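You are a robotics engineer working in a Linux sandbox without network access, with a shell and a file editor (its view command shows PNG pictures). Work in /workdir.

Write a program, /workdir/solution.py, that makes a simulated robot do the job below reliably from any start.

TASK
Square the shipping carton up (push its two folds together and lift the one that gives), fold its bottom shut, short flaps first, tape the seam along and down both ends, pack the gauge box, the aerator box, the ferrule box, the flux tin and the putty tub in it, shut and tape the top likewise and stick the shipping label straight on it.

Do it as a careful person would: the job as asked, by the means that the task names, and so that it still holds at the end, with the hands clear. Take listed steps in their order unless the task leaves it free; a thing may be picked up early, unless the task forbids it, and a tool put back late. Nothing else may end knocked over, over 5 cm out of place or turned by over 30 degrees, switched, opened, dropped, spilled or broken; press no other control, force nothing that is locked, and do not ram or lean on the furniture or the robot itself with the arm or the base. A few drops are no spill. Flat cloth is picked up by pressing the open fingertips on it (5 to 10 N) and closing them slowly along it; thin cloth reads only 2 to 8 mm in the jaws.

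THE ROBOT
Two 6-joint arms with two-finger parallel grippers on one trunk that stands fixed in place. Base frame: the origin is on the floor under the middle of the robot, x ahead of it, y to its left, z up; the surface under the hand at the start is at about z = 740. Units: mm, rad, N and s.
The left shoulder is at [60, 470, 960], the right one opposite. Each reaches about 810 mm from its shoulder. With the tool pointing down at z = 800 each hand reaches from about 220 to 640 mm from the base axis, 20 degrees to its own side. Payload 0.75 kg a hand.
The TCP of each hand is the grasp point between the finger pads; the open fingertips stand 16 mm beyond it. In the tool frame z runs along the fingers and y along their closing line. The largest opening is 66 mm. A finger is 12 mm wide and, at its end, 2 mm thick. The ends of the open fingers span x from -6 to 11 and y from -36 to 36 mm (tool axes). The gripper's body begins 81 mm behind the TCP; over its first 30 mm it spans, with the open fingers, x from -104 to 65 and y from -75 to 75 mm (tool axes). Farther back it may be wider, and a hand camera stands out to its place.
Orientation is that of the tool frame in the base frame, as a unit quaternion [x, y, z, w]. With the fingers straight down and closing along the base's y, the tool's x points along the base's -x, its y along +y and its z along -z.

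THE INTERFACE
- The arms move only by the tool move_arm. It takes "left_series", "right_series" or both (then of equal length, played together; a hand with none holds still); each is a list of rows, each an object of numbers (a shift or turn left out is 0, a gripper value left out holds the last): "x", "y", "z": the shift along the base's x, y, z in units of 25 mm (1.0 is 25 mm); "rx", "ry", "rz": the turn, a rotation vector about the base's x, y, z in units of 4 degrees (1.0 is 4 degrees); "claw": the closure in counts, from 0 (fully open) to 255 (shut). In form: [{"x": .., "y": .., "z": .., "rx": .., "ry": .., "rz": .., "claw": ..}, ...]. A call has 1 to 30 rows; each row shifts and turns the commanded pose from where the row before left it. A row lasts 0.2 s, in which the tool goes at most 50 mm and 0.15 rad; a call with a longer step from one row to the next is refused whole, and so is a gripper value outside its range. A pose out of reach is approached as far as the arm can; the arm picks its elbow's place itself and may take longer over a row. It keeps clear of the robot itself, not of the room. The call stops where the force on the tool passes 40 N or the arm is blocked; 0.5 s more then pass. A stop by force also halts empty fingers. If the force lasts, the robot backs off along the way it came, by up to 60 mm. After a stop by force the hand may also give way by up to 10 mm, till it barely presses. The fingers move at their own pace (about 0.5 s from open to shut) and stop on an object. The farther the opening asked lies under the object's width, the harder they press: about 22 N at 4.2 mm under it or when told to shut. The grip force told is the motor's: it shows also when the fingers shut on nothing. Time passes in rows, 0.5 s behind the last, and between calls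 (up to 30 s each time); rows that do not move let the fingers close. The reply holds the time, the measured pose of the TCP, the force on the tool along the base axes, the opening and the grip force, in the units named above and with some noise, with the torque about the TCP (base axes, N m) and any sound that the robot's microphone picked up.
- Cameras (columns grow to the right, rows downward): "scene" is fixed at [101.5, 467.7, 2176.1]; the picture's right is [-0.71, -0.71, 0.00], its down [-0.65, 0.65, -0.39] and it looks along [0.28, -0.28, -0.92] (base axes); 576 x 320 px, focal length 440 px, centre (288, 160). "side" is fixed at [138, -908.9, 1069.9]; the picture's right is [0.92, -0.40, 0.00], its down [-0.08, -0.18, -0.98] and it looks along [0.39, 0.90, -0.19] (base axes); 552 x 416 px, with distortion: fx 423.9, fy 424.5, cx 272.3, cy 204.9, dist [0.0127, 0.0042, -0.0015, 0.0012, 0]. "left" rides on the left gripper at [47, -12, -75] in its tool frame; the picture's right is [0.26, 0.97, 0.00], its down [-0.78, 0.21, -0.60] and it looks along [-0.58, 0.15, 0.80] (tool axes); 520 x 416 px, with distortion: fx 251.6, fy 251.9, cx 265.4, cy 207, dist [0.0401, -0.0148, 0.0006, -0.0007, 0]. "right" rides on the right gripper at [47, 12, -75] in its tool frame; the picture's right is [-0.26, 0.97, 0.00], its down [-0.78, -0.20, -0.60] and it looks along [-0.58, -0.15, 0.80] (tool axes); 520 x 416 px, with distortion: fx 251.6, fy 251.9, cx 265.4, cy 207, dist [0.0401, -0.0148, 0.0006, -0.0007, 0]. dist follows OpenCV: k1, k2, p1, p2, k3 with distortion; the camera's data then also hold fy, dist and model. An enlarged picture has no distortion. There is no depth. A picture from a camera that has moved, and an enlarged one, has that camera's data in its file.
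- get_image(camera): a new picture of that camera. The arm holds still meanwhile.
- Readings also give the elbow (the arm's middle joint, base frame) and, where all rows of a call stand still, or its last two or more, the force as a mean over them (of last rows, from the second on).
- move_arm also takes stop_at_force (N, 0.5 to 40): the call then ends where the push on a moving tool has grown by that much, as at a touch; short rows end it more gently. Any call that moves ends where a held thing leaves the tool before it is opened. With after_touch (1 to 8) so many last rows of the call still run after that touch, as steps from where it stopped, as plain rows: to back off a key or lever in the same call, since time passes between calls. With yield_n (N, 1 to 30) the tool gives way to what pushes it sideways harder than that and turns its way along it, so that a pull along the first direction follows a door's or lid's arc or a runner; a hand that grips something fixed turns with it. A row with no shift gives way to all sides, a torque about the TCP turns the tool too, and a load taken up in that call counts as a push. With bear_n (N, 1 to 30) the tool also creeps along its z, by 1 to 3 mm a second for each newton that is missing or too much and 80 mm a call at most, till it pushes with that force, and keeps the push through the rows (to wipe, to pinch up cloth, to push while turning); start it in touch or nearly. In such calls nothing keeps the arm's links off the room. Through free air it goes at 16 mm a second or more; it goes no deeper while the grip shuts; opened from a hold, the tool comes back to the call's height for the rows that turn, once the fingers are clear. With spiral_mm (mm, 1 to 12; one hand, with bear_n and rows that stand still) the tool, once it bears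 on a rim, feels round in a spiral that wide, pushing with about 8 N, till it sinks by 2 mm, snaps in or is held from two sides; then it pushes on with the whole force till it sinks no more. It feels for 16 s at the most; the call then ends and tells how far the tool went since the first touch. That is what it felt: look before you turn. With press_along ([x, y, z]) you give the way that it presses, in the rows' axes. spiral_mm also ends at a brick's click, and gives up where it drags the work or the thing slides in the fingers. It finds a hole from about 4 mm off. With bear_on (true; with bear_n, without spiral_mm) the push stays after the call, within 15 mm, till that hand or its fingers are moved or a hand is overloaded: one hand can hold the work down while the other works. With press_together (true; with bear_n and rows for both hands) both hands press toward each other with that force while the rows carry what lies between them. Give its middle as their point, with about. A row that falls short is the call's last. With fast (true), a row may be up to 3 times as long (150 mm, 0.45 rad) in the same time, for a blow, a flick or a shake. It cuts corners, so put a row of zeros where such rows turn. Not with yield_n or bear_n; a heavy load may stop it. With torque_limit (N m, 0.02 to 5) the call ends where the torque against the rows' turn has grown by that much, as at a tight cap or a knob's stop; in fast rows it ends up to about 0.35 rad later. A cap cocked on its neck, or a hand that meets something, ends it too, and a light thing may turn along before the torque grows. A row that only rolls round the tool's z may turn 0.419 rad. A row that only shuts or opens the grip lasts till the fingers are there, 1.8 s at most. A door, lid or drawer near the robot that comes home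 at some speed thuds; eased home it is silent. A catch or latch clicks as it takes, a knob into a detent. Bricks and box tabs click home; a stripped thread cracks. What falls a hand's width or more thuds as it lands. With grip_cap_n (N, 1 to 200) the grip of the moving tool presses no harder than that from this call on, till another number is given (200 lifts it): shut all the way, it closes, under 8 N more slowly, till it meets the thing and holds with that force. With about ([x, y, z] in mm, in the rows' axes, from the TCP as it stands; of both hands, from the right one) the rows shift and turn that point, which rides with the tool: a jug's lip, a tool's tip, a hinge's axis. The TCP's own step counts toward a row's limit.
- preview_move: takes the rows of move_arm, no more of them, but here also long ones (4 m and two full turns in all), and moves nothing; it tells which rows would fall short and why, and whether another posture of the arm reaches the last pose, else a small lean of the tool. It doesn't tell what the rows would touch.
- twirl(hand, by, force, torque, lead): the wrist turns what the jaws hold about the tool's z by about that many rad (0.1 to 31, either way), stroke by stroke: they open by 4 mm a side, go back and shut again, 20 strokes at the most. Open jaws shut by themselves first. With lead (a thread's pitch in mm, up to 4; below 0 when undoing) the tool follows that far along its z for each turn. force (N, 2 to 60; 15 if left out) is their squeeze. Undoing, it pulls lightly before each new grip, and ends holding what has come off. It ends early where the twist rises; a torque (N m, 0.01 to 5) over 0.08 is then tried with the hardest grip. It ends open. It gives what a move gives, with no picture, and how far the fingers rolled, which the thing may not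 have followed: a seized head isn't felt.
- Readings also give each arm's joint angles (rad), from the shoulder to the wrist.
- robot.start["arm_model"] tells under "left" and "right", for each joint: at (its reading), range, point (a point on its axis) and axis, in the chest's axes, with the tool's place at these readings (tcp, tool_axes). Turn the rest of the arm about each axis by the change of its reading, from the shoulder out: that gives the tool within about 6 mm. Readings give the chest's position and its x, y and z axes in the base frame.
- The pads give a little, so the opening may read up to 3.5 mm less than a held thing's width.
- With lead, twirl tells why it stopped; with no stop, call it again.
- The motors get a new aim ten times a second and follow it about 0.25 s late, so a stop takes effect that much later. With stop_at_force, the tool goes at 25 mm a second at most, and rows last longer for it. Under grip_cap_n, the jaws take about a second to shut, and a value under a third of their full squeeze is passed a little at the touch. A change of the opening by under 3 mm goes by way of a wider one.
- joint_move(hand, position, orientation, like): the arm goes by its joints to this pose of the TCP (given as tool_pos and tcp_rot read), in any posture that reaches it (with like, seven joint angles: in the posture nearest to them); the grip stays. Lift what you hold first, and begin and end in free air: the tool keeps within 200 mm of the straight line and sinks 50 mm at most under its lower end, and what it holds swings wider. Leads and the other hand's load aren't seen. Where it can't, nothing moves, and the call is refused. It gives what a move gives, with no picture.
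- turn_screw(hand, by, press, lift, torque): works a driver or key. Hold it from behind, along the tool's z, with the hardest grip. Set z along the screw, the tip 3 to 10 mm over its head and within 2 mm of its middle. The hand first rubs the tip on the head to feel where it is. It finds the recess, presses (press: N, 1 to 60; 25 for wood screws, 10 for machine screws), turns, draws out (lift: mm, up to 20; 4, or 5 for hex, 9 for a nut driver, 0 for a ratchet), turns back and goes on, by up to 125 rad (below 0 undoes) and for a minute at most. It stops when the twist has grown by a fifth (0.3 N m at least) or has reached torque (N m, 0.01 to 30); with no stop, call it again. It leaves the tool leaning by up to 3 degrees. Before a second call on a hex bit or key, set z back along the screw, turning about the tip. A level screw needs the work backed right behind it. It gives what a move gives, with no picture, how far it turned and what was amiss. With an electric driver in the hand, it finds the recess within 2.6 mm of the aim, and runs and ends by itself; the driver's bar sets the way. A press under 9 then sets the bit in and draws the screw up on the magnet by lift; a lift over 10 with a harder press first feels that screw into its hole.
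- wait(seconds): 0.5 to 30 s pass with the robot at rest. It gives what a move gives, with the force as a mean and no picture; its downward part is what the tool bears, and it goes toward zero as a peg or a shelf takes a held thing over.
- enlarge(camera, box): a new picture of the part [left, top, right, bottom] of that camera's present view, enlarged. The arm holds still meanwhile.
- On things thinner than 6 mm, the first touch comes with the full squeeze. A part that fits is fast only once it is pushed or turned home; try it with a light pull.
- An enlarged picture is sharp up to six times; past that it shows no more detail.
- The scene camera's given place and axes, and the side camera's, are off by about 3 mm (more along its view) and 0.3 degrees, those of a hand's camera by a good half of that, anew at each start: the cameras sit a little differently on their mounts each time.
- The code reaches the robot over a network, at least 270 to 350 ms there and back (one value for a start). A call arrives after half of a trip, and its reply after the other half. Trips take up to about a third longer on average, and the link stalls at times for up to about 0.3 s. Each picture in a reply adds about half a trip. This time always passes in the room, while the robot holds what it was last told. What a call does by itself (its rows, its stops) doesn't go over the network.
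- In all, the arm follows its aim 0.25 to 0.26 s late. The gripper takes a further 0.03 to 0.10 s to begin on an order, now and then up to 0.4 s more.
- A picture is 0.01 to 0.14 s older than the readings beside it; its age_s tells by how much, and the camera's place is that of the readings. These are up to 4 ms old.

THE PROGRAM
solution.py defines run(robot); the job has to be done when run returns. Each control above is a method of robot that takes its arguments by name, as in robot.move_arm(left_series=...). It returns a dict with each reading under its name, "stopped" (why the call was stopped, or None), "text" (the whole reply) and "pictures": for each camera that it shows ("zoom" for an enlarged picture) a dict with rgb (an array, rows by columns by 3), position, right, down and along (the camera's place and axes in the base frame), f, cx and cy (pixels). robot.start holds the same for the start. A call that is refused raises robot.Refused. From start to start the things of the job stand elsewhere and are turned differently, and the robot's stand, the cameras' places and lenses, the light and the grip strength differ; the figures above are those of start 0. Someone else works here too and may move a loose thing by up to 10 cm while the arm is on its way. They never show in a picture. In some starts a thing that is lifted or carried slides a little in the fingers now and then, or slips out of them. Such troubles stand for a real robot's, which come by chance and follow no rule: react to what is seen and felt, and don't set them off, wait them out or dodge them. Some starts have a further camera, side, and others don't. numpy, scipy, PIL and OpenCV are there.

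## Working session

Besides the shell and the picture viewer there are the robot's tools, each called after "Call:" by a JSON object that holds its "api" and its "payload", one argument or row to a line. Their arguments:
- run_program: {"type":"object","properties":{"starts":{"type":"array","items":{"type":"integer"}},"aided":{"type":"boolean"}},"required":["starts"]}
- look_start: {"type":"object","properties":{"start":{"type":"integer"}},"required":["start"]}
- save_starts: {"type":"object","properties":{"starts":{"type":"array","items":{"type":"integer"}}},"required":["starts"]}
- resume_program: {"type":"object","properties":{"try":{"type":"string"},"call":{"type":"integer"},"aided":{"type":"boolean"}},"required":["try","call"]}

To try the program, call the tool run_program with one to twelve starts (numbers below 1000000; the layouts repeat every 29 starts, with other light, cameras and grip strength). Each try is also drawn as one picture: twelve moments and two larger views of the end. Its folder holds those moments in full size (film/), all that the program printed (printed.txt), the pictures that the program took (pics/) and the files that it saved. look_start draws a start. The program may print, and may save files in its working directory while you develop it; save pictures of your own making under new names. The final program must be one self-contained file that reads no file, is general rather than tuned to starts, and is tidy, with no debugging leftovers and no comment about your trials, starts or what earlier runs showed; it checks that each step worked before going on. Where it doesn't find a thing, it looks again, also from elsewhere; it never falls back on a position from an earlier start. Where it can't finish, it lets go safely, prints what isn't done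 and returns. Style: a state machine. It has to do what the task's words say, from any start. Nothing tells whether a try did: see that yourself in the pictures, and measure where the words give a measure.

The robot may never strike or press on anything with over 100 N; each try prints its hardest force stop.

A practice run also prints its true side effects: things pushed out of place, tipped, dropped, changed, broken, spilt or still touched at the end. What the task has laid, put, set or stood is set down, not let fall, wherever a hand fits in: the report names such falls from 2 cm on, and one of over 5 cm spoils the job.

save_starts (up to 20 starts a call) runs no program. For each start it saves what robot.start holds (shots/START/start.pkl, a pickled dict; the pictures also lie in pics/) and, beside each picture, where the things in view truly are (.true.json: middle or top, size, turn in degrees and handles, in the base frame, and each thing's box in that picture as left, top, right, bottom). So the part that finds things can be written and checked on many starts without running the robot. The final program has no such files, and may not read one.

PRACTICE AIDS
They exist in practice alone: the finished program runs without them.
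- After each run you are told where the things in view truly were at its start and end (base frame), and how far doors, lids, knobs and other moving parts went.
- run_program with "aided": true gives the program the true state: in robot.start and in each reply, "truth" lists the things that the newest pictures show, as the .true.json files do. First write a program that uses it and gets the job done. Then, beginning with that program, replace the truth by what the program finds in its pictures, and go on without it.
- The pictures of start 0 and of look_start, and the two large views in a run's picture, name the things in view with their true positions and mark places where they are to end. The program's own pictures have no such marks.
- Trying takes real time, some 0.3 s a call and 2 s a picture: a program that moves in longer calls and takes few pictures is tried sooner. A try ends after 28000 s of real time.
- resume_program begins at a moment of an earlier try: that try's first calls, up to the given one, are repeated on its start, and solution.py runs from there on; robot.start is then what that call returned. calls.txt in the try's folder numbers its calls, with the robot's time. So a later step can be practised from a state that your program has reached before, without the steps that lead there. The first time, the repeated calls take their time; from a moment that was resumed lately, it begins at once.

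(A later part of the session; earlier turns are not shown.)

```bash
cd /workdir; ls; wc -l src/* exp/*
```

```text
__pycache__
cal.pkl
dry.py
dryr.py
exp
last.sh
m.png
m0.png
m1.png
m2.png
mk.sh
mont.py
pics
runs
shots
solution.py
src
start0
t1.py
t10.py
t11.py
t12.py
t13.py
t14.py
t15.py
t2.py
t3.py
t4.py
t5.py
t6.py
t7.py
t8.py
t9.py
t_look.py
tl.py
   37 src/base.py
   43 src/cam.py
  168 src/dev.py
   83 src/kin.py
   33 exp/e1.py
    7 exp/e10.py
   37 exp/e11.py
   35 exp/e12.py
   40 exp/e13.py
   15 exp/e14.py
   28 exp/e15.py
   11 exp/e16.py
   49 exp/e17.py
    8 exp/e18.py
    9 exp/e19.py
   11 exp/e2.py
   29 exp/e3.py
   38 exp/e4.py
   63 exp/e5.py
   92 exp/e6.py
   59 exp/e7.py
    5 exp/e8.py
   59 exp/e9.py
   39 exp/flip.py
   37 exp/gun.py
   42 exp/pack.py
   62 exp/sq.py
   64 exp/sq2.py
    6 exp/top.py
 1209 total
```

```bash
cd /workdir; cat src/base.py src/kin.py src/cam.py src/dev.py
```

```text
import math
import numpy as np
import cv2
from scipy.spatial.transform import Rotation as Ro
from scipy.optimize import least_squares

TABLE = 740.0
SIDES = ('left', 'right')
X, Y, Z = np.eye(3)


def vec(*a):
    return np.array(a, float)


def unit(v):
    v = np.asarray(v, float)
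    return v / np.linalg.norm(v)


def rot(axis, deg):
    return Ro.from_rotvec(unit(axis) * math.radians(deg)).as_matrix()


def rotvec(R):
    return Ro.from_matrix(R).as_rotvec()


def aim(z, y=None, x=None):
    """Tool orientation with the fingers along z and the closing line near y (or the tool's x near x)."""
    z = unit(z)
    if y is None:
        y = np.cross(z, x)
    x = unit(np.cross(y, z))
    return np.column_stack([x, np.cross(z, x), z])

DOWN = aim(-Z, Y)


# ---------------------------------------------------------------- arm model

SIGN = {'left': 1.0, 'right': -1.0}
UPPER, UPPER_BEND, FORE, HAND = 305.9, 0.1974, 300.0, 199.7
Q_MIN = vec(-3.054, -1.815, 0.035, -3.054, -1.833, -3.054)
Q_MAX = vec(3.054, 1.222, 3.107, 3.054, 2.199, 3.054)


def shoulder(h):
    return vec(60, 470 * SIGN[h], 960)


def _ry(a):
    c, s = math.cos(a), math.sin(a)
    return np.array([[c, 0, s], [0, 1, 0], [-s, 0, c]])


def _rz(a):
    c, s = math.cos(a), math.sin(a)
    return np.array([[c, -s, 0], [s, c, 0], [0, 0, 1]])


def forward(h, q):
    """TCP, tool orientation, joint axes and a point on each axis."""
    m = -SIGN[h]
    A = _rz(m * q[0])
    s = shoulder(h)
    elbow = s + A @ _ry(q[1] + UPPER_BEND)[:, 2] * UPPER
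    B = A @ _ry(q[1] + q[2])
    wrist = elbow + B[:, 2] * FORE
    C = B @ _rz(m * q[3])
    R = C @ _ry(q[4]) @ _rz(m * q[5])
    axes = np.array([m * Z, A[:, 1], A[:, 1], m * B[:, 2], C[:, 1], m * R[:, 2]])
    return wrist + R[:, 2] * HAND, R, axes, np.array([s, s, elbow, wrist, wrist, wrist])


def postures(h, p, R):
    """The joint angles within range that put the tool at (p, R)."""
    m = -SIGN[h]
    w = p - R[:, 2] * HAND - shoulder(h)
    d = np.linalg.norm(w)
    if not 120 < d < UPPER + FORE - 1:
        return []
    yaw = math.atan2(w[1], w[0])
    lean = math.atan2(math.hypot(w[0], w[1]), w[2])
    up = lean - math.acos((d * d + UPPER ** 2 - FORE ** 2) / (2 * d * UPPER))
    fore = lean + math.acos((d * d + FORE ** 2 - UPPER ** 2) / (2 * d * FORE))
    W = (_rz(yaw) @ _ry(fore)).T @ R
    found = []
    for k in (1, -1):
        q = vec(m * yaw, up - UPPER_BEND, fore - up + UPPER_BEND,
                m * math.atan2(k * W[1, 2], k * W[0, 2]), k * math.acos(np.clip(W[2, 2], -1, 1)),
                m * math.atan2(k * W[2, 1], -k * W[2, 0]))
        if np.all(q > Q_MIN) and np.all(q < Q_MAX):
            found.append(q)
    return found


def between(a, b, t, point=np.zeros(3)):
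    """The pose at t from pose a to pose b; the given point of the tool goes in a straight line."""
    R = Ro.from_rotvec(rotvec(b[1] @ a[1].T) * t).as_matrix() @ a[1]
    return (a[0] + a[1] @ point) * (1 - t) + (b[0] + b[1] @ point) * t - R @ point, R


def angle(A, B):
    return math.degrees(np.linalg.norm(rotvec(A @ B.T)))


def ease(h, poses, q):
    """How far (rad) the arm keeps from its limits and from a straight wrist along the poses, starting near q."""
    least = 1.0
    for a, b in zip(poses[:1] + poses, poses):
        n = 1 + int(max(np.linalg.norm(b[0] - a[0]) / 40, angle(a[1], b[1]) / 8))
        for i in range(1, n + 1):
            found = postures(h, *between(a, b, i / n))
            k = min(found, key=lambda k: np.abs(k - q).sum()) if found else None
            if k is None or np.abs(k - q).max() > 0.9:
                return -1.0
            q = k
            least = min(least, (q - Q_MIN).min(), (Q_MAX - q).min(), abs(q[4]) - 0.1, q[2] - 0.3)
    return least


class Camera:
    """A picture with its pinhole model; R's columns are the picture's right, down and along."""

    def __init__(self, pic):
        self.rgb = np.ascontiguousarray(pic['rgb'])
        self.p = np.array(pic['position'], float)
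        u, _, vt = np.linalg.svd(np.column_stack([pic['right'], pic['down'], pic['along']]))
        self.R = u @ vt
        self.f = vec(pic['f'], pic.get('fy', pic['f']))
        self.c = vec(pic['cx'], pic['cy'])
        self.dist = np.array(pic.get('dist', np.zeros(5)), float)
        self.h, self.w = self.rgb.shape[:2]

    def _bend(self, q):
        k1, k2, p1, p2, k3 = self.dist
        x, y = q[..., 0], q[..., 1]
        r2 = np.minimum(x * x + y * y, 2.5)
        g = 1 + r2 * (k1 + r2 * (k2 + r2 * k3))
        return np.stack([x * g + 2 * p1 * x * y + p2 * (r2 + 2 * x * x),
                         y * g + p1 * (r2 + 2 * y * y) + 2 * p2 * x * y], -1)

    def pixel(self, P):
        q = (np.asarray(P, float) - self.p) @ self.R
        depth = np.maximum(q[..., 2:], 1e-3)
        return self._bend(q[..., :2] / depth) * self.f + self.c - 0.5

    def ray(self, px):
        d = (np.asarray(px, float) + 0.5 - self.c) / self.f
        q = d.copy()
        for _ in range(5):
            q = q + d - self._bend(q)
        return np.concatenate([q, np.ones_like(q[..., :1])], -1) @ self.R.T

    def on_level(self, px, z):
        d = self.ray(px)
        return self.p + d * ((z - self.p[2]) / d[..., 2:])

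    def sample(self, P):
        """The picture's colours at a grid of points; black where it does not show them."""
        px = self.pixel(P).astype(np.float32)
        return cv2.remap(self.rgb, px[..., 0], px[..., 1], cv2.INTER_LINEAR)

import json, pickle
np.set_printoptions(suppress=True, linewidth=200, precision=2)
CAL = {
 (465, 8): {'left': [1.3, .2, -.3, -4.7, 1.6, -.4, -2.4, -.5, -1.1, 3.8, -7.2, -2], 'right': [-.4, .1, -.3, 2, 1.3, -.4, 1.9, 1.7, -1, 6.1, -3.3, 1.1]},
 (475, 35): {'left': [.4, .2, -.2, -.3, -.2, -1.2, .5, 1.6, 1.6, 1.6, .8, .6], 'right': [0, -.2, -.5, 1.1, -.1, 1.9, 1.7, -.1, -.4, -1.3, -1.5, -2.3]},
 (488, -7): {'left': [-.2, -.4, .4, 1.4, -.2, 4.4, 0, -1.3, -.7, 3.8, 2, .8], 'right': [1.3, -.2, -.6, -2.2, -1.4, 2.9, 1.3, -.6, -.1, -4.1, -.1, -4.2]}}
LAG = np.radians([.25, .55, .5, .27, .2, .3]); STIFF = vec(70, 220, 220, 35, 65, 12) * 1000
RESUME = None
class Bot:
    def __init__(s, robot, key=None):
        s.robot = robot; s.cams = dict(robot.start.get('pictures') or {}); s.n = 0; s.truth = {}; s.r = {}; s.log = []
        s.marks = {}; s.mem = {}
        if RESUME:
            s.__dict__.update(pickle.load(open('/workdir/runs/%s/marks.pkl' % RESUME[0], 'rb'))[RESUME[1]]); s.cams = {}; return
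        s.read(robot.start); s.cmd = {h: s.raw(h) for h in SIDES}
        s.key = key or tuple(int(v) for v in s.truth['shipping carton']['centre'][:2])
        s.cal = {h: np.array(CAL[s.key][h], float) for h in SIDES}
        s.goal = {h: s.pose(h) for h in SIDES}; s.bias = {h: np.zeros(3) for h in SIDES}; s.play = {h: np.zeros(6) for h in SIDES}; s.push = {h: np.zeros(3) for h in SIDES}; s.qd = {h: s.q(h) for h in SIDES}; s.point = {h: vec(0, 0, 16) for h in SIDES}
    warned = None
    def warn(s, *a):
        if s.warned != s.n: print(*a)
        s.warned = s.n
    def read(s, r):
        if 'left_tool_pos' in r or 'right_tool_pos' in r:
            s.r.update({k: v for k, v in r.items() if k != 'pictures'})
        for t in r.get('truth') or []: s.truth[t['name']] = t
        return r
    def call(s, name, **k):
        s.n += 1; r = getattr(s.robot, name)(**k)
        open('texts.txt', 'a').write(f"== {s.n} {name}\n{r['text']}\n{ {k: v for k, v in r.items() if k not in ('text', 'pictures', 'truth') and k[:4] not in ('left', 'righ', 'ches')} }\n")
        return s.read(r)
    def q(s, h): return np.array(s.r[h + '_joint angles'])[[0, 1, 3, 4, 5, 6]]
    def raw(s, h):
        return np.array(s.r[h + '_tool_pos'], float), Ro.from_quat(s.r[h + '_tcp_rot']).as_matrix()
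    def fix(s, h, q):
        c = s.cal[h]; p0, R0 = forward(h, q)[:2]; p1, R1 = forward(h, q + np.radians(c[:6]))[:2]
        return p1 + R1 @ c[6:9] + c[9:12] - p0, R1 @ R0.T
    def pose(s, h):
        p, R = s.raw(h); d, D = s.fix(h, s.q(h)); return p + d, D @ R
    def reading(s, h, p, R, q):
        c = s.cal[h]; qs = postures(h, p - R @ c[6:9] - c[9:12], R)
        if qs:
            k = min(qs, key=lambda k: np.abs(k - q).sum()) - np.radians(c[:6])
            if np.abs(k - q).max() > 0.7: s.warn('JUMP', h, p, q, k)
            q = k
        else: s.warn('UNREACH', h, p, q)
        d, D = s.fix(h, q)
        return p - d, D.T @ R, q
    def path(s, paths, step=35, turn=7, claw=None, still=0, **opt):
        """waypoints (p, R), (p, R, push) or (p, R, push, gap)"""
        gaps = {h: {} for h in paths}; g0 = {h: s.r[h + '_gripper_width'] for h in paths}
        m = max(len(v) for v in paths.values()); dense = {h: [] for h in paths}
        cur = {h: s.goal[h] + (s.push[h],) for h in paths}
        for i in range(m):
            nxt = {}
            for h, v in paths.items():
                w = v[min(i, len(v) - 1)]; nxt[h] = (np.array(w[0], float), w[1], np.array(w[2], float) if len(w) > 2 else np.zeros(3))
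            n = max(max(math.ceil((np.linalg.norm(nxt[h][0] - cur[h][0]) + 1.5 * np.linalg.norm(nxt[h][2] - cur[h][2])) / step), math.ceil(np.degrees(np.linalg.norm(rotvec(nxt[h][1] @ cur[h][1].T))) / turn), 1) for h in paths)
            for h in paths:
                w = paths[h][min(i, len(paths[h]) - 1)]
                if len(w) > 3 and abs(w[3] - g0[h]) > 3:
                    k0 = max(1, min(n, int(abs(w[3] - g0[h]) / 5)))
                    for k in range(1, k0 + 1): gaps[h][len(dense[h]) + math.ceil(k * n / k0) - 1] = g0[h] + (w[3] - g0[h]) * k / k0
                    g0[h] = w[3]
                a, b = cur[h], nxt[h]; w = rotvec(b[1] @ a[1].T); pt = s.point[h]
                for k in range(1, n + 1):
                    t = k / n; R = Ro.from_rotvec(w * t).as_matrix() @ a[1]
                    dense[h].append(((a[0] + a[1] @ pt) * (1 - t) + (b[0] + b[1] @ pt) * t - R @ pt, R, a[2] * (1 - t) + b[2] * t))
            cur = nxt
        series = {}; end = {}; qq = {}
        for h in paths:
            q = s.qd[h]; a = s.cmd[h]; series[h] = []; qq[h] = [q]
            for p, R, F in dense[h]:
                at = p + R @ s.point[h]
                p, R, q2 = s.reading(h, p + s.bias[h], R, q); s.play[h] = np.clip(s.play[h] + (q2 - q) / math.radians(.4), -1, 1); q = q2; qq[h].append(q)
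                p0, R0, A, O = forward(h, q); p1, R1 = forward(h, q + LAG * s.play[h] + np.cross(A, at - O) @ F / STIFF)[:2]
                p = p + p1 - p0; R = R1 @ R0.T @ R
                dp = (p - a[0]) / 25; dr = np.degrees(rotvec(R @ a[1].T)) / 4
                dp = dp * min(1, 1.98 / (np.linalg.norm(dp) + 1e-9)); dr = dr * min(1, 2.13 / (np.linalg.norm(dr) + 1e-9))
                series[h].append(dict(x=dp[0], y=dp[1], z=dp[2], rx=dr[0], ry=dr[1], rz=dr[2])); a = (a[0] + dp * 25, Ro.from_rotvec(np.radians(dr * 4)).as_matrix() @ a[1])
            end[h] = a; s.qd[h] = q
            series[h] += [dict() for _ in range(still)]
            for k, g in gaps[h].items(): series[h][k]['claw'] = round(255 * (1 - g / 66))
            if claw is not None and h in claw: series[h][0]['claw'] = claw[h]
        N = len(next(iter(series.values())))
        for i in range(0, N, 30):
            r = s.call('move_arm', **{h + '_series': [{k: float(x) for k, x in w.items()} for w in v[i:i + 30]] for h, v in series.items()}, **opt)
            if r['stopped'] or 'out of reach' in r['text']:
                print('STOP', (r['stopped'] or r['text'][r['text'].find('out of reach') - 11:])[:120])
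                for h in paths: s.sync(h)
                return r
        s.cmd.update(end)
        for h in paths: s.goal[h] = cur[h][:2]; s.push[h] = cur[h][2]
        for h in paths: s.log.append((h, s.cmd[h], s.raw(h), s.q(h), qq[h], s.r[h + '_contact_force'], s.r[h + '_torque']))
        return r
    def sync(s, h):
        s.cmd[h] = s.raw(h); s.goal[h] = s.pose(h); s.bias[h] = np.zeros(3); s.push[h] = np.zeros(3); s.play[h] = np.zeros(6); s.qd[h] = s.q(h); s.log.append((h, None))
    def go(s, h, p=None, R=None, F=(0, 0, 0), **k):
        return s.path({h: [(s.goal[h][0] if p is None else p, s.goal[h][1] if R is None else R, F)]}, **k)
    def by(s, h, d, **k):
        return s.go(h, s.goal[h][0] + np.array(d, float), **k)
    def settle(s, hands=SIDES, n=2, tol=1.5):
        for _ in range(n):
            e = {h: s.goal[h][0] - s.pose(h)[0] for h in hands}
            if max(np.linalg.norm(v) for v in e.values()) < tol: break
            for h in hands: s.bias[h] = s.bias[h] + e[h]
            s.path({h: [s.goal[h]] for h in hands}, still=1)
    def jump(s, h, p, R, k=0, near=None):
        qs = postures(h, p, R); q = qs[k] if near is None else min(qs, key=lambda k: np.abs(k - near).sum())
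        pr, Rr, q = s.reading(h, p, R, q)
        r = s.call('joint_move', hand=h, position=pr.tolist(), orientation=Ro.from_matrix(Rr).as_quat().tolist(), like=np.insert(q, 2, 0).tolist())
        s.cmd[h] = (pr, Rr); s.goal[h] = (p, R); s.bias[h] = np.zeros(3); s.push[h] = np.zeros(3); s.play[h] = np.zeros(6); s.qd[h] = s.q(h); s.log.append((h, None))
        if r['stopped']: print('STOP', r['stopped']); s.sync(h)
    def enter(s, h, *options):
        """options: lists of poses; goes to the first pose of the easiest one"""
        best = max(((min(ease(h, [w[:2] for w in o], q), .3) - .02 * np.abs(q - s.q(h)).sum(), i, q) for i, o in enumerate(options) for q in postures(h, *o[0][:2])), key=lambda k: k[0])
        _, i, q = best; p, R = options[i][0][:2]; print('enter', h, i, q, round(best[0], 2))
        now = s.goal[h]; end = np.abs(s.trace(h, now, (p, R)) - q).max() < .2
        if end and ease(h, [now, (p, R)], s.q(h)) > .1: s.go(h, p, R)
        else: s.jump(h, p, R, near=q)
        return i
    def trace(s, h, a, b):
        q = s.q(h)
        for t in np.linspace(0, 1, 20):
            f = postures(h, *between(a, b, t))
            if f: q = min(f, key=lambda k: np.abs(k - q).sum())
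        return q
    def claw(s, h, c, **k):
        return s.call('move_arm', **{h + '_series': [dict(claw=c), {}, {}]}, **k)
    def show(s, tag, hands=SIDES):
        for h in hands:
            p, R = s.pose(h)
            print(f"[{s.n}] {tag} {h[0]} p{p.round(0)} e{(p - s.goal[h][0]).round(0)} r{np.degrees(rotvec(R @ s.goal[h][1].T)).round(0)} F{np.round(s.r[h + '_contact_force'])} T{np.round(s.r[h + '_torque'], 1)} w{s.r[h + '_gripper_width']}")
        extra = [l[:150] for l in s.r['text'].split('\n') if 'joints allow' not in l and not any(l.startswith(k) for k in ('left_', 'right_', 't:', 'chest', 'stop'))]
        if extra: print('    ', extra)
    def pic(s, cam):
        p = s.call('get_image', camera=cam)['pictures'][cam]; s.cams[cam] = p; return p
    def zoom(s, cam, box):
        return s.call('enlarge', camera=cam, box=[float(b) for b in box])['pictures']['zoom']
    def zp(s, cam, P, w):
        if cam not in s.cams: s.pic(cam)
        k = Camera(s.cams[cam]); c = k.pixel(P); hh = w * k.h / k.w
        x = min(max(c[0] - w / 2, 0), k.w - w); y = min(max(c[1] - hh / 2, 0), k.h - hh)
        return s.zoom(cam, (x, y, x + w, y + hh))
    def carton(s):
        ab = lambda k: ''.join(w[0] for w in k.split()[2:4])
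        print('   ', ' '.join(f"{ab(k)}={t['now']:.0f}" for k, t in sorted(s.truth.items()) if 'now' in t and abs(t['now']) > .9 and ab(k) not in ('bw', 'rw')), [s.truth.get('shipping carton', {}).get(k) for k in ('centre', 'yaw', 'tilt')])
    def save(s): pickle.dump(s.log, open('log.pkl', 'wb')); pickle.dump(s.marks, open('marks.pkl', 'wb'))
    def mark(s, name):
        s.marks[name] = pickle.loads(pickle.dumps({k: v for k, v in s.__dict__.items() if k not in ('robot', 'cams', 'marks', 'log')})); print('MARK', name, s.n)
def frame(b):
    t = b.truth['shipping carton']; yaw = math.radians(t['yaw']); u = vec(math.cos(yaw), math.sin(yaw), 0)
    return vec(*t['centre'][:2], TABLE), u, np.cross(Z, u)
def tip(p, R, F=(0, 0, 0), d=16): return (p - R[:, 2] * d, R, np.array(F, float))
sin = lambda a: math.sin(math.radians(a)); cos = lambda a: math.cos(math.radians(a))

def frame(b):
    t = b.truth['shipping carton']; yaw = math.radians(t['yaw']); u = vec(math.cos(yaw), math.sin(yaw), 0)
    return vec(*t['centre'][:2], TABLE), u, np.cross(Z, u)
def tip(p, R, F=(0, 0, 0), d=16): return (p - R[:, 2] * d, R, np.array(F, float))
def pt(p, R, q, F=(0, 0, 0)): return (p - R @ np.array(q, float), R, np.array(F, float))
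sin = lambda a: math.sin(math.radians(a)); cos = lambda a: math.cos(math.radians(a))
up = lambda w, d: (w[0] + d * Z, w[1])

def box(b):
    b.pic('scene'); t = b.truth['shipping carton']; u = vec(cos(t['yaw']), sin(t['yaw']), 0); v = np.cross(Z, u); b.carton()
    return np.array(t['centre']) + 81.5 * v * b.mem.get('side', 1), u, v
```

```bash
cd /workdir; cat exp/top.py exp/pack.py exp/e19.py; cat mk.sh last.sh dryr.py
```

```text
def ang(b, name): return b.truth[f'shipping carton {name} flap']['now']
def lean(d, e): return aim(d * cos(e) - Z * sin(e), x=-(d * sin(e) + Z * cos(e)))
class Top:
    def __init__(s, b):
        s.C, s.u, s.v = box(b); s.O = s.C + 50.5 * Z
    def P(s, i, j, z): return s.O + i * s.u + j * s.v + z * Z
def box(b):
    b.pic('scene'); t = b.truth['shipping carton']; u = vec(cos(t['yaw']), sin(t['yaw']), 0); u = u * np.sign(u[0]); v = np.cross(Z, u); b.carton()
    return np.array(t['centre']) + 81.5 * v, u, v
def glide(b, h, p, R, lift=0, q1=None):
    q0 = b.qd[h]; q1 = min(postures(h, p, R), key=lambda k: np.abs(k - q0).sum() + 5 * (k[4] * q0[4] < 0)); n = int(np.abs(q1 - q0).max() / .12) + 2; W = []; p0 = b.goal[h][0]
    for t in np.linspace(0, 1, n)[1:]:
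        Rk = forward(h, q0 + (q1 - q0) * t)[1]; z = unit(b.goal[h][1][:, 2] * (1 - t) + R[:, 2] * t)
        W.append((p0 * (1 - t) + p * t + lift * math.sin(math.pi * t) * Z, aim(z, Rk[:, 1])))
    return b.path({h: W}, turn=8)
def pick(b, name):
    h = 'left'; b.pic('scene'); t = b.truth[name]; L, W, H = t['size']; p = vec(*t['centre'][:2], TABLE + H + 2)
    yaws = [t['yaw'], t['yaw'] + 180] if L != W else range(0, 360, 45)
    Rs = [aim(-Z, x=vec(cos(a), sin(a), 0)) for a in yaws]; R = min(Rs, key=lambda R: min(abs(q[5]) for q in postures(h, p, R) if q[4] > 0))
    glide(b, h, p + 70 * Z, R); b.path({h: [(p + 30 * Z, R, (0, 0, 0), 66)]}); b.settle([h]); b.go(h, p, step=8, still=1); b.settle([h], 1); b.claw(h, 255); b.show(name, [h]); b.go(h, p + 60 * Z, step=15)
    return H
def put(b, p, R, W, via=None):
    h = 'left'; b.path({h: [(p + 22 * Z, R)]}, step=15); b.settle([h]); b.go(h, p + 2 * Z, step=6, still=1); b.claw(h, round(255 * (1 - min(66, W + 8) / 66))); b.show('put', [h])
def carry(b, C1, y1, N=9, z=20):
    C, u, v = box(b); y0 = math.degrees(math.atan2(u[1], u[0])); C0 = vec(C[0], C[1], C[2] + z); C1 = vec(*C1, C0[2])
    def A(h, k, F=N, out=0, dz=0):
        a = y0 + (y1 - y0) * k; u = vec(cos(a), sin(a), 0); n = SIGN[h] * np.cross(Z, u)
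        return pt(C0 + (C1 - C0) * k + Z * dz + (85 + out) * n, lean(-n, 32), (-6, 0, 16), -F * n)
    for h in SIDES: b.enter(h, [A(h, 0, F=0, out=60, dz=150), A(h, 0, F=0, out=40), A(h, 0), A(h, 1)])
    b.path({h: [A(h, 0, F=0, out=40, dz=20) + (66,), A(h, 0, F=0, out=12)] for h in SIDES}); b.settle()
    b.path({h: [A(h, 0, F=0), A(h, 0)] for h in SIDES}, step=5, still=1); b.path({h: [A(h, 0, dz=12), A(h, 1, dz=12), A(h, 1, dz=-3)] for h in SIDES}, step=12, turn=4, still=1); b.show('carried')
    b.path({h: [A(h, 1, F=0, out=10), A(h, 1, F=0, out=50, dz=30), A(h, 1, F=0, out=60, dz=190)] for h in SIDES}, step=15)
def splay(b):
    k = Top(b)
    def A(h, a, dz=0, F=0, fl=1, gap=0):
        n = SIGN[h] * k.v; z = -Z * sin(70) - n * cos(70); R = aim(z, x=-n * fl); p = k.O + (83 + 55 * sin(a)) * n + (55 * cos(a) + dz) * Z - (gap + 18 * cos(a)) * (n * cos(a) - Z * sin(a)) + 2 * Z
        return pt(p, R, (0, 0, 16), F * (n * cos(a) - Z * sin(a))) + (0,)
    for h in SIDES: b.enter(h, [A(h, 0, 70, gap=-40), A(h, 0, 70, gap=20), A(h, 0, gap=20), A(h, 90)])
    b.path({h: [A(h, 0, 60, gap=20)] for h in SIDES}); b.settle(); b.path({h: [A(h, 0, gap=20)] + [A(h, a, F=min(5, a / 6)) for a in (0, 20, 40, 60, 80, 98)] for h in SIDES}, step=10, still=3); b.zp('side', k.O, 260); b.carton()
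    b.path({h: [A(h, 70), A(h, 40), A(h, 35, 100)] for h in SIDES}, step=20); b.go('right', vec(330, -300, 1050))
def pack(b):
    h = 'left'; b.go(h, vec(380, 330, 1000))
    for name, i, j, z in (('gauge box', -36, 31, 0), ('putty tub', -36, -43, 0), ('ferrule box', 26, -33, 0), ('aerator box', 26, 38, 0), ('flux tin', -36, 28, 36)):
        H = pick(b, name); W = b.truth[name]['size'][1]; b.go(h, b.goal[h][0] * vec(1, 1, 0) + 980 * Z); C, u, v = box(b); R = aim(-Z, x=np.sign(j) * v); F = vec(C[0], C[1], 747 + H + 2 + z)
        glide(b, h, vec(C[0], C[1], 980) + .4 * i * u + .6 * j * v, R); b.settle([h], 1); b.go(h, vec(C[0], C[1], 747 + 45 + H + z) + .8 * i * u + .8 * j * v, step=15)
        put(b, F + i * u + j * v, R, W); b.zp('side', C + 60 * Z, 220); b.path({h: [(F + i * u + j * v + 30 * Z, R), (vec(C[0], C[1], 980) + .4 * i * u + .6 * j * v, R)]}, step=20); b.pic(h)
        t = b.truth[name]; C2, u, v = box(b); d = np.array(t['centre']) - C2; print(name, round(d @ u), round(d @ v), t['centre'][2], t['yaw'], t['tilt']); b.go(h, vec(380, 330, 980))
    b.mark('packed')
def run(robot):
    global RESUME
    RESUME = ('032_start15', 'flipped'); b = Bot(robot)
    try:
        h = 'left'; b.go(h, vec(420, 300, 1000)); b.enter(h, [(vec(400, 330, 950), DOWN)]); print(b.q(h))
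        for name, P in (('ferrule box', (430, 460)), ('putty tub', (320, 480)), ('gauge box', (410, 375))):
            H = pick(b, name); p = vec(*P, TABLE + H + 2); R = aim(-Z, x=Y if b.goal[h][1][1, 0] > 0 else -Y); glide(b, h, p + 60 * Z, R); put(b, p, R, 66); b.by(h, 70 * Z)
        b.by(h, 120 * Z); carry(b, (400, 70), -28); splay(b); b.mark('splayed'); b.enter(h, [(vec(380, 330, 1000), DOWN)]); pack(b)
    finally: b.save()
#!/bin/bash
cd /workdir; cat src/base.py src/kin.py src/cam.py src/dev.py "$@" > solution.py; python3 -m py_compile solution.py
#!/bin/bash
# usage: last.sh cols scale [pattern]
cd /workdir; rm -f m.png; d=$(ls -d runs/* | tail -1); echo $d; date
[ -z "$NOP" ] && cut -c1-230 $d/printed.txt
f=$(ls $d/pics/*.png | grep -v '/000_' | grep -E "${3:-.}" | tail -${4:-30}); echo $f | sed "s#$d/pics/##g"; python3 mont.py $1 $2 $f
"""Kinematic dry run of a resume experiment."""
import sys, pickle, re, numpy as np, os
from scipy.spatial.transform import Rotation as Ro
src = open('/workdir/solution.py').read(); ns = {}; exec(src, ns)
run, mark = re.findall(r"RESUME = \('(\w+)', '(\w+)'\)", src)[-1]; M = pickle.load(open(f'/workdir/runs/{run}/marks.pkl', 'rb'))[mark]
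st = pickle.load(open(f"/workdir/shots/{int(run.split('start')[1]) % 29}/start.pkl", 'rb'))
os.makedirs('/tmp/dry', exist_ok=True); os.chdir('/tmp/dry')
class Rob:
    start = st; Refused = Exception
    def __init__(s):
        s.r = dict(M['r']); s.r['stopped'] = None; s.r['text'] = ''; s.r.pop('truth', None)
        for h in ('left', 'right'): s.put(h, *M['cmd'][h])
    def put(s, h, p, R, q=None):
        q = np.array(s.r[h + '_joint angles'])[[0, 1, 3, 4, 5, 6]] if q is None else q; f = ns['postures'](h, p, R)
        if f: q = min(f, key=lambda k: np.abs(k - q).sum())
        s.r[h + '_tool_pos'] = p; s.r[h + '_tcp_rot'] = Ro.from_matrix(R).as_quat(); s.r[h + '_joint angles'] = np.insert(q, 2, 0)
    def move_arm(s, **k):
        for h in ('left', 'right'):
            for w in k.get(h + '_series', []):
                s.put(h, np.array(s.r[h + '_tool_pos']) + 25 * np.array([w.get(a, 0) for a in 'xyz']), Ro.from_rotvec(np.radians([4 * w.get('r' + a, 0) for a in 'xyz'])).as_matrix() @ Ro.from_quat(s.r[h + '_tcp_rot']).as_matrix())
                if 'claw' in w: s.r[h + '_gripper_width'] = 66 * (1 - w['claw'] / 255)
        return dict(s.r)
    def joint_move(s, hand, position, orientation, like): s.put(hand, np.array(position), Ro.from_quat(orientation).as_matrix(), np.array(like)[[0, 1, 3, 4, 5, 6]]); return dict(s.r)
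    def get_image(s, camera): return dict(s.r, pictures={camera: st['pictures'].get(camera, st['pictures']['scene'])})
    def enlarge(s, camera, box): return dict(s.r, pictures={'zoom': None})
    def wait(s, seconds): return dict(s.r)
ns['Bot'].show = lambda *a: None; ns['Bot'].carton = lambda *a: None
ns['DRY'] = True; ns['run'](Rob())
```

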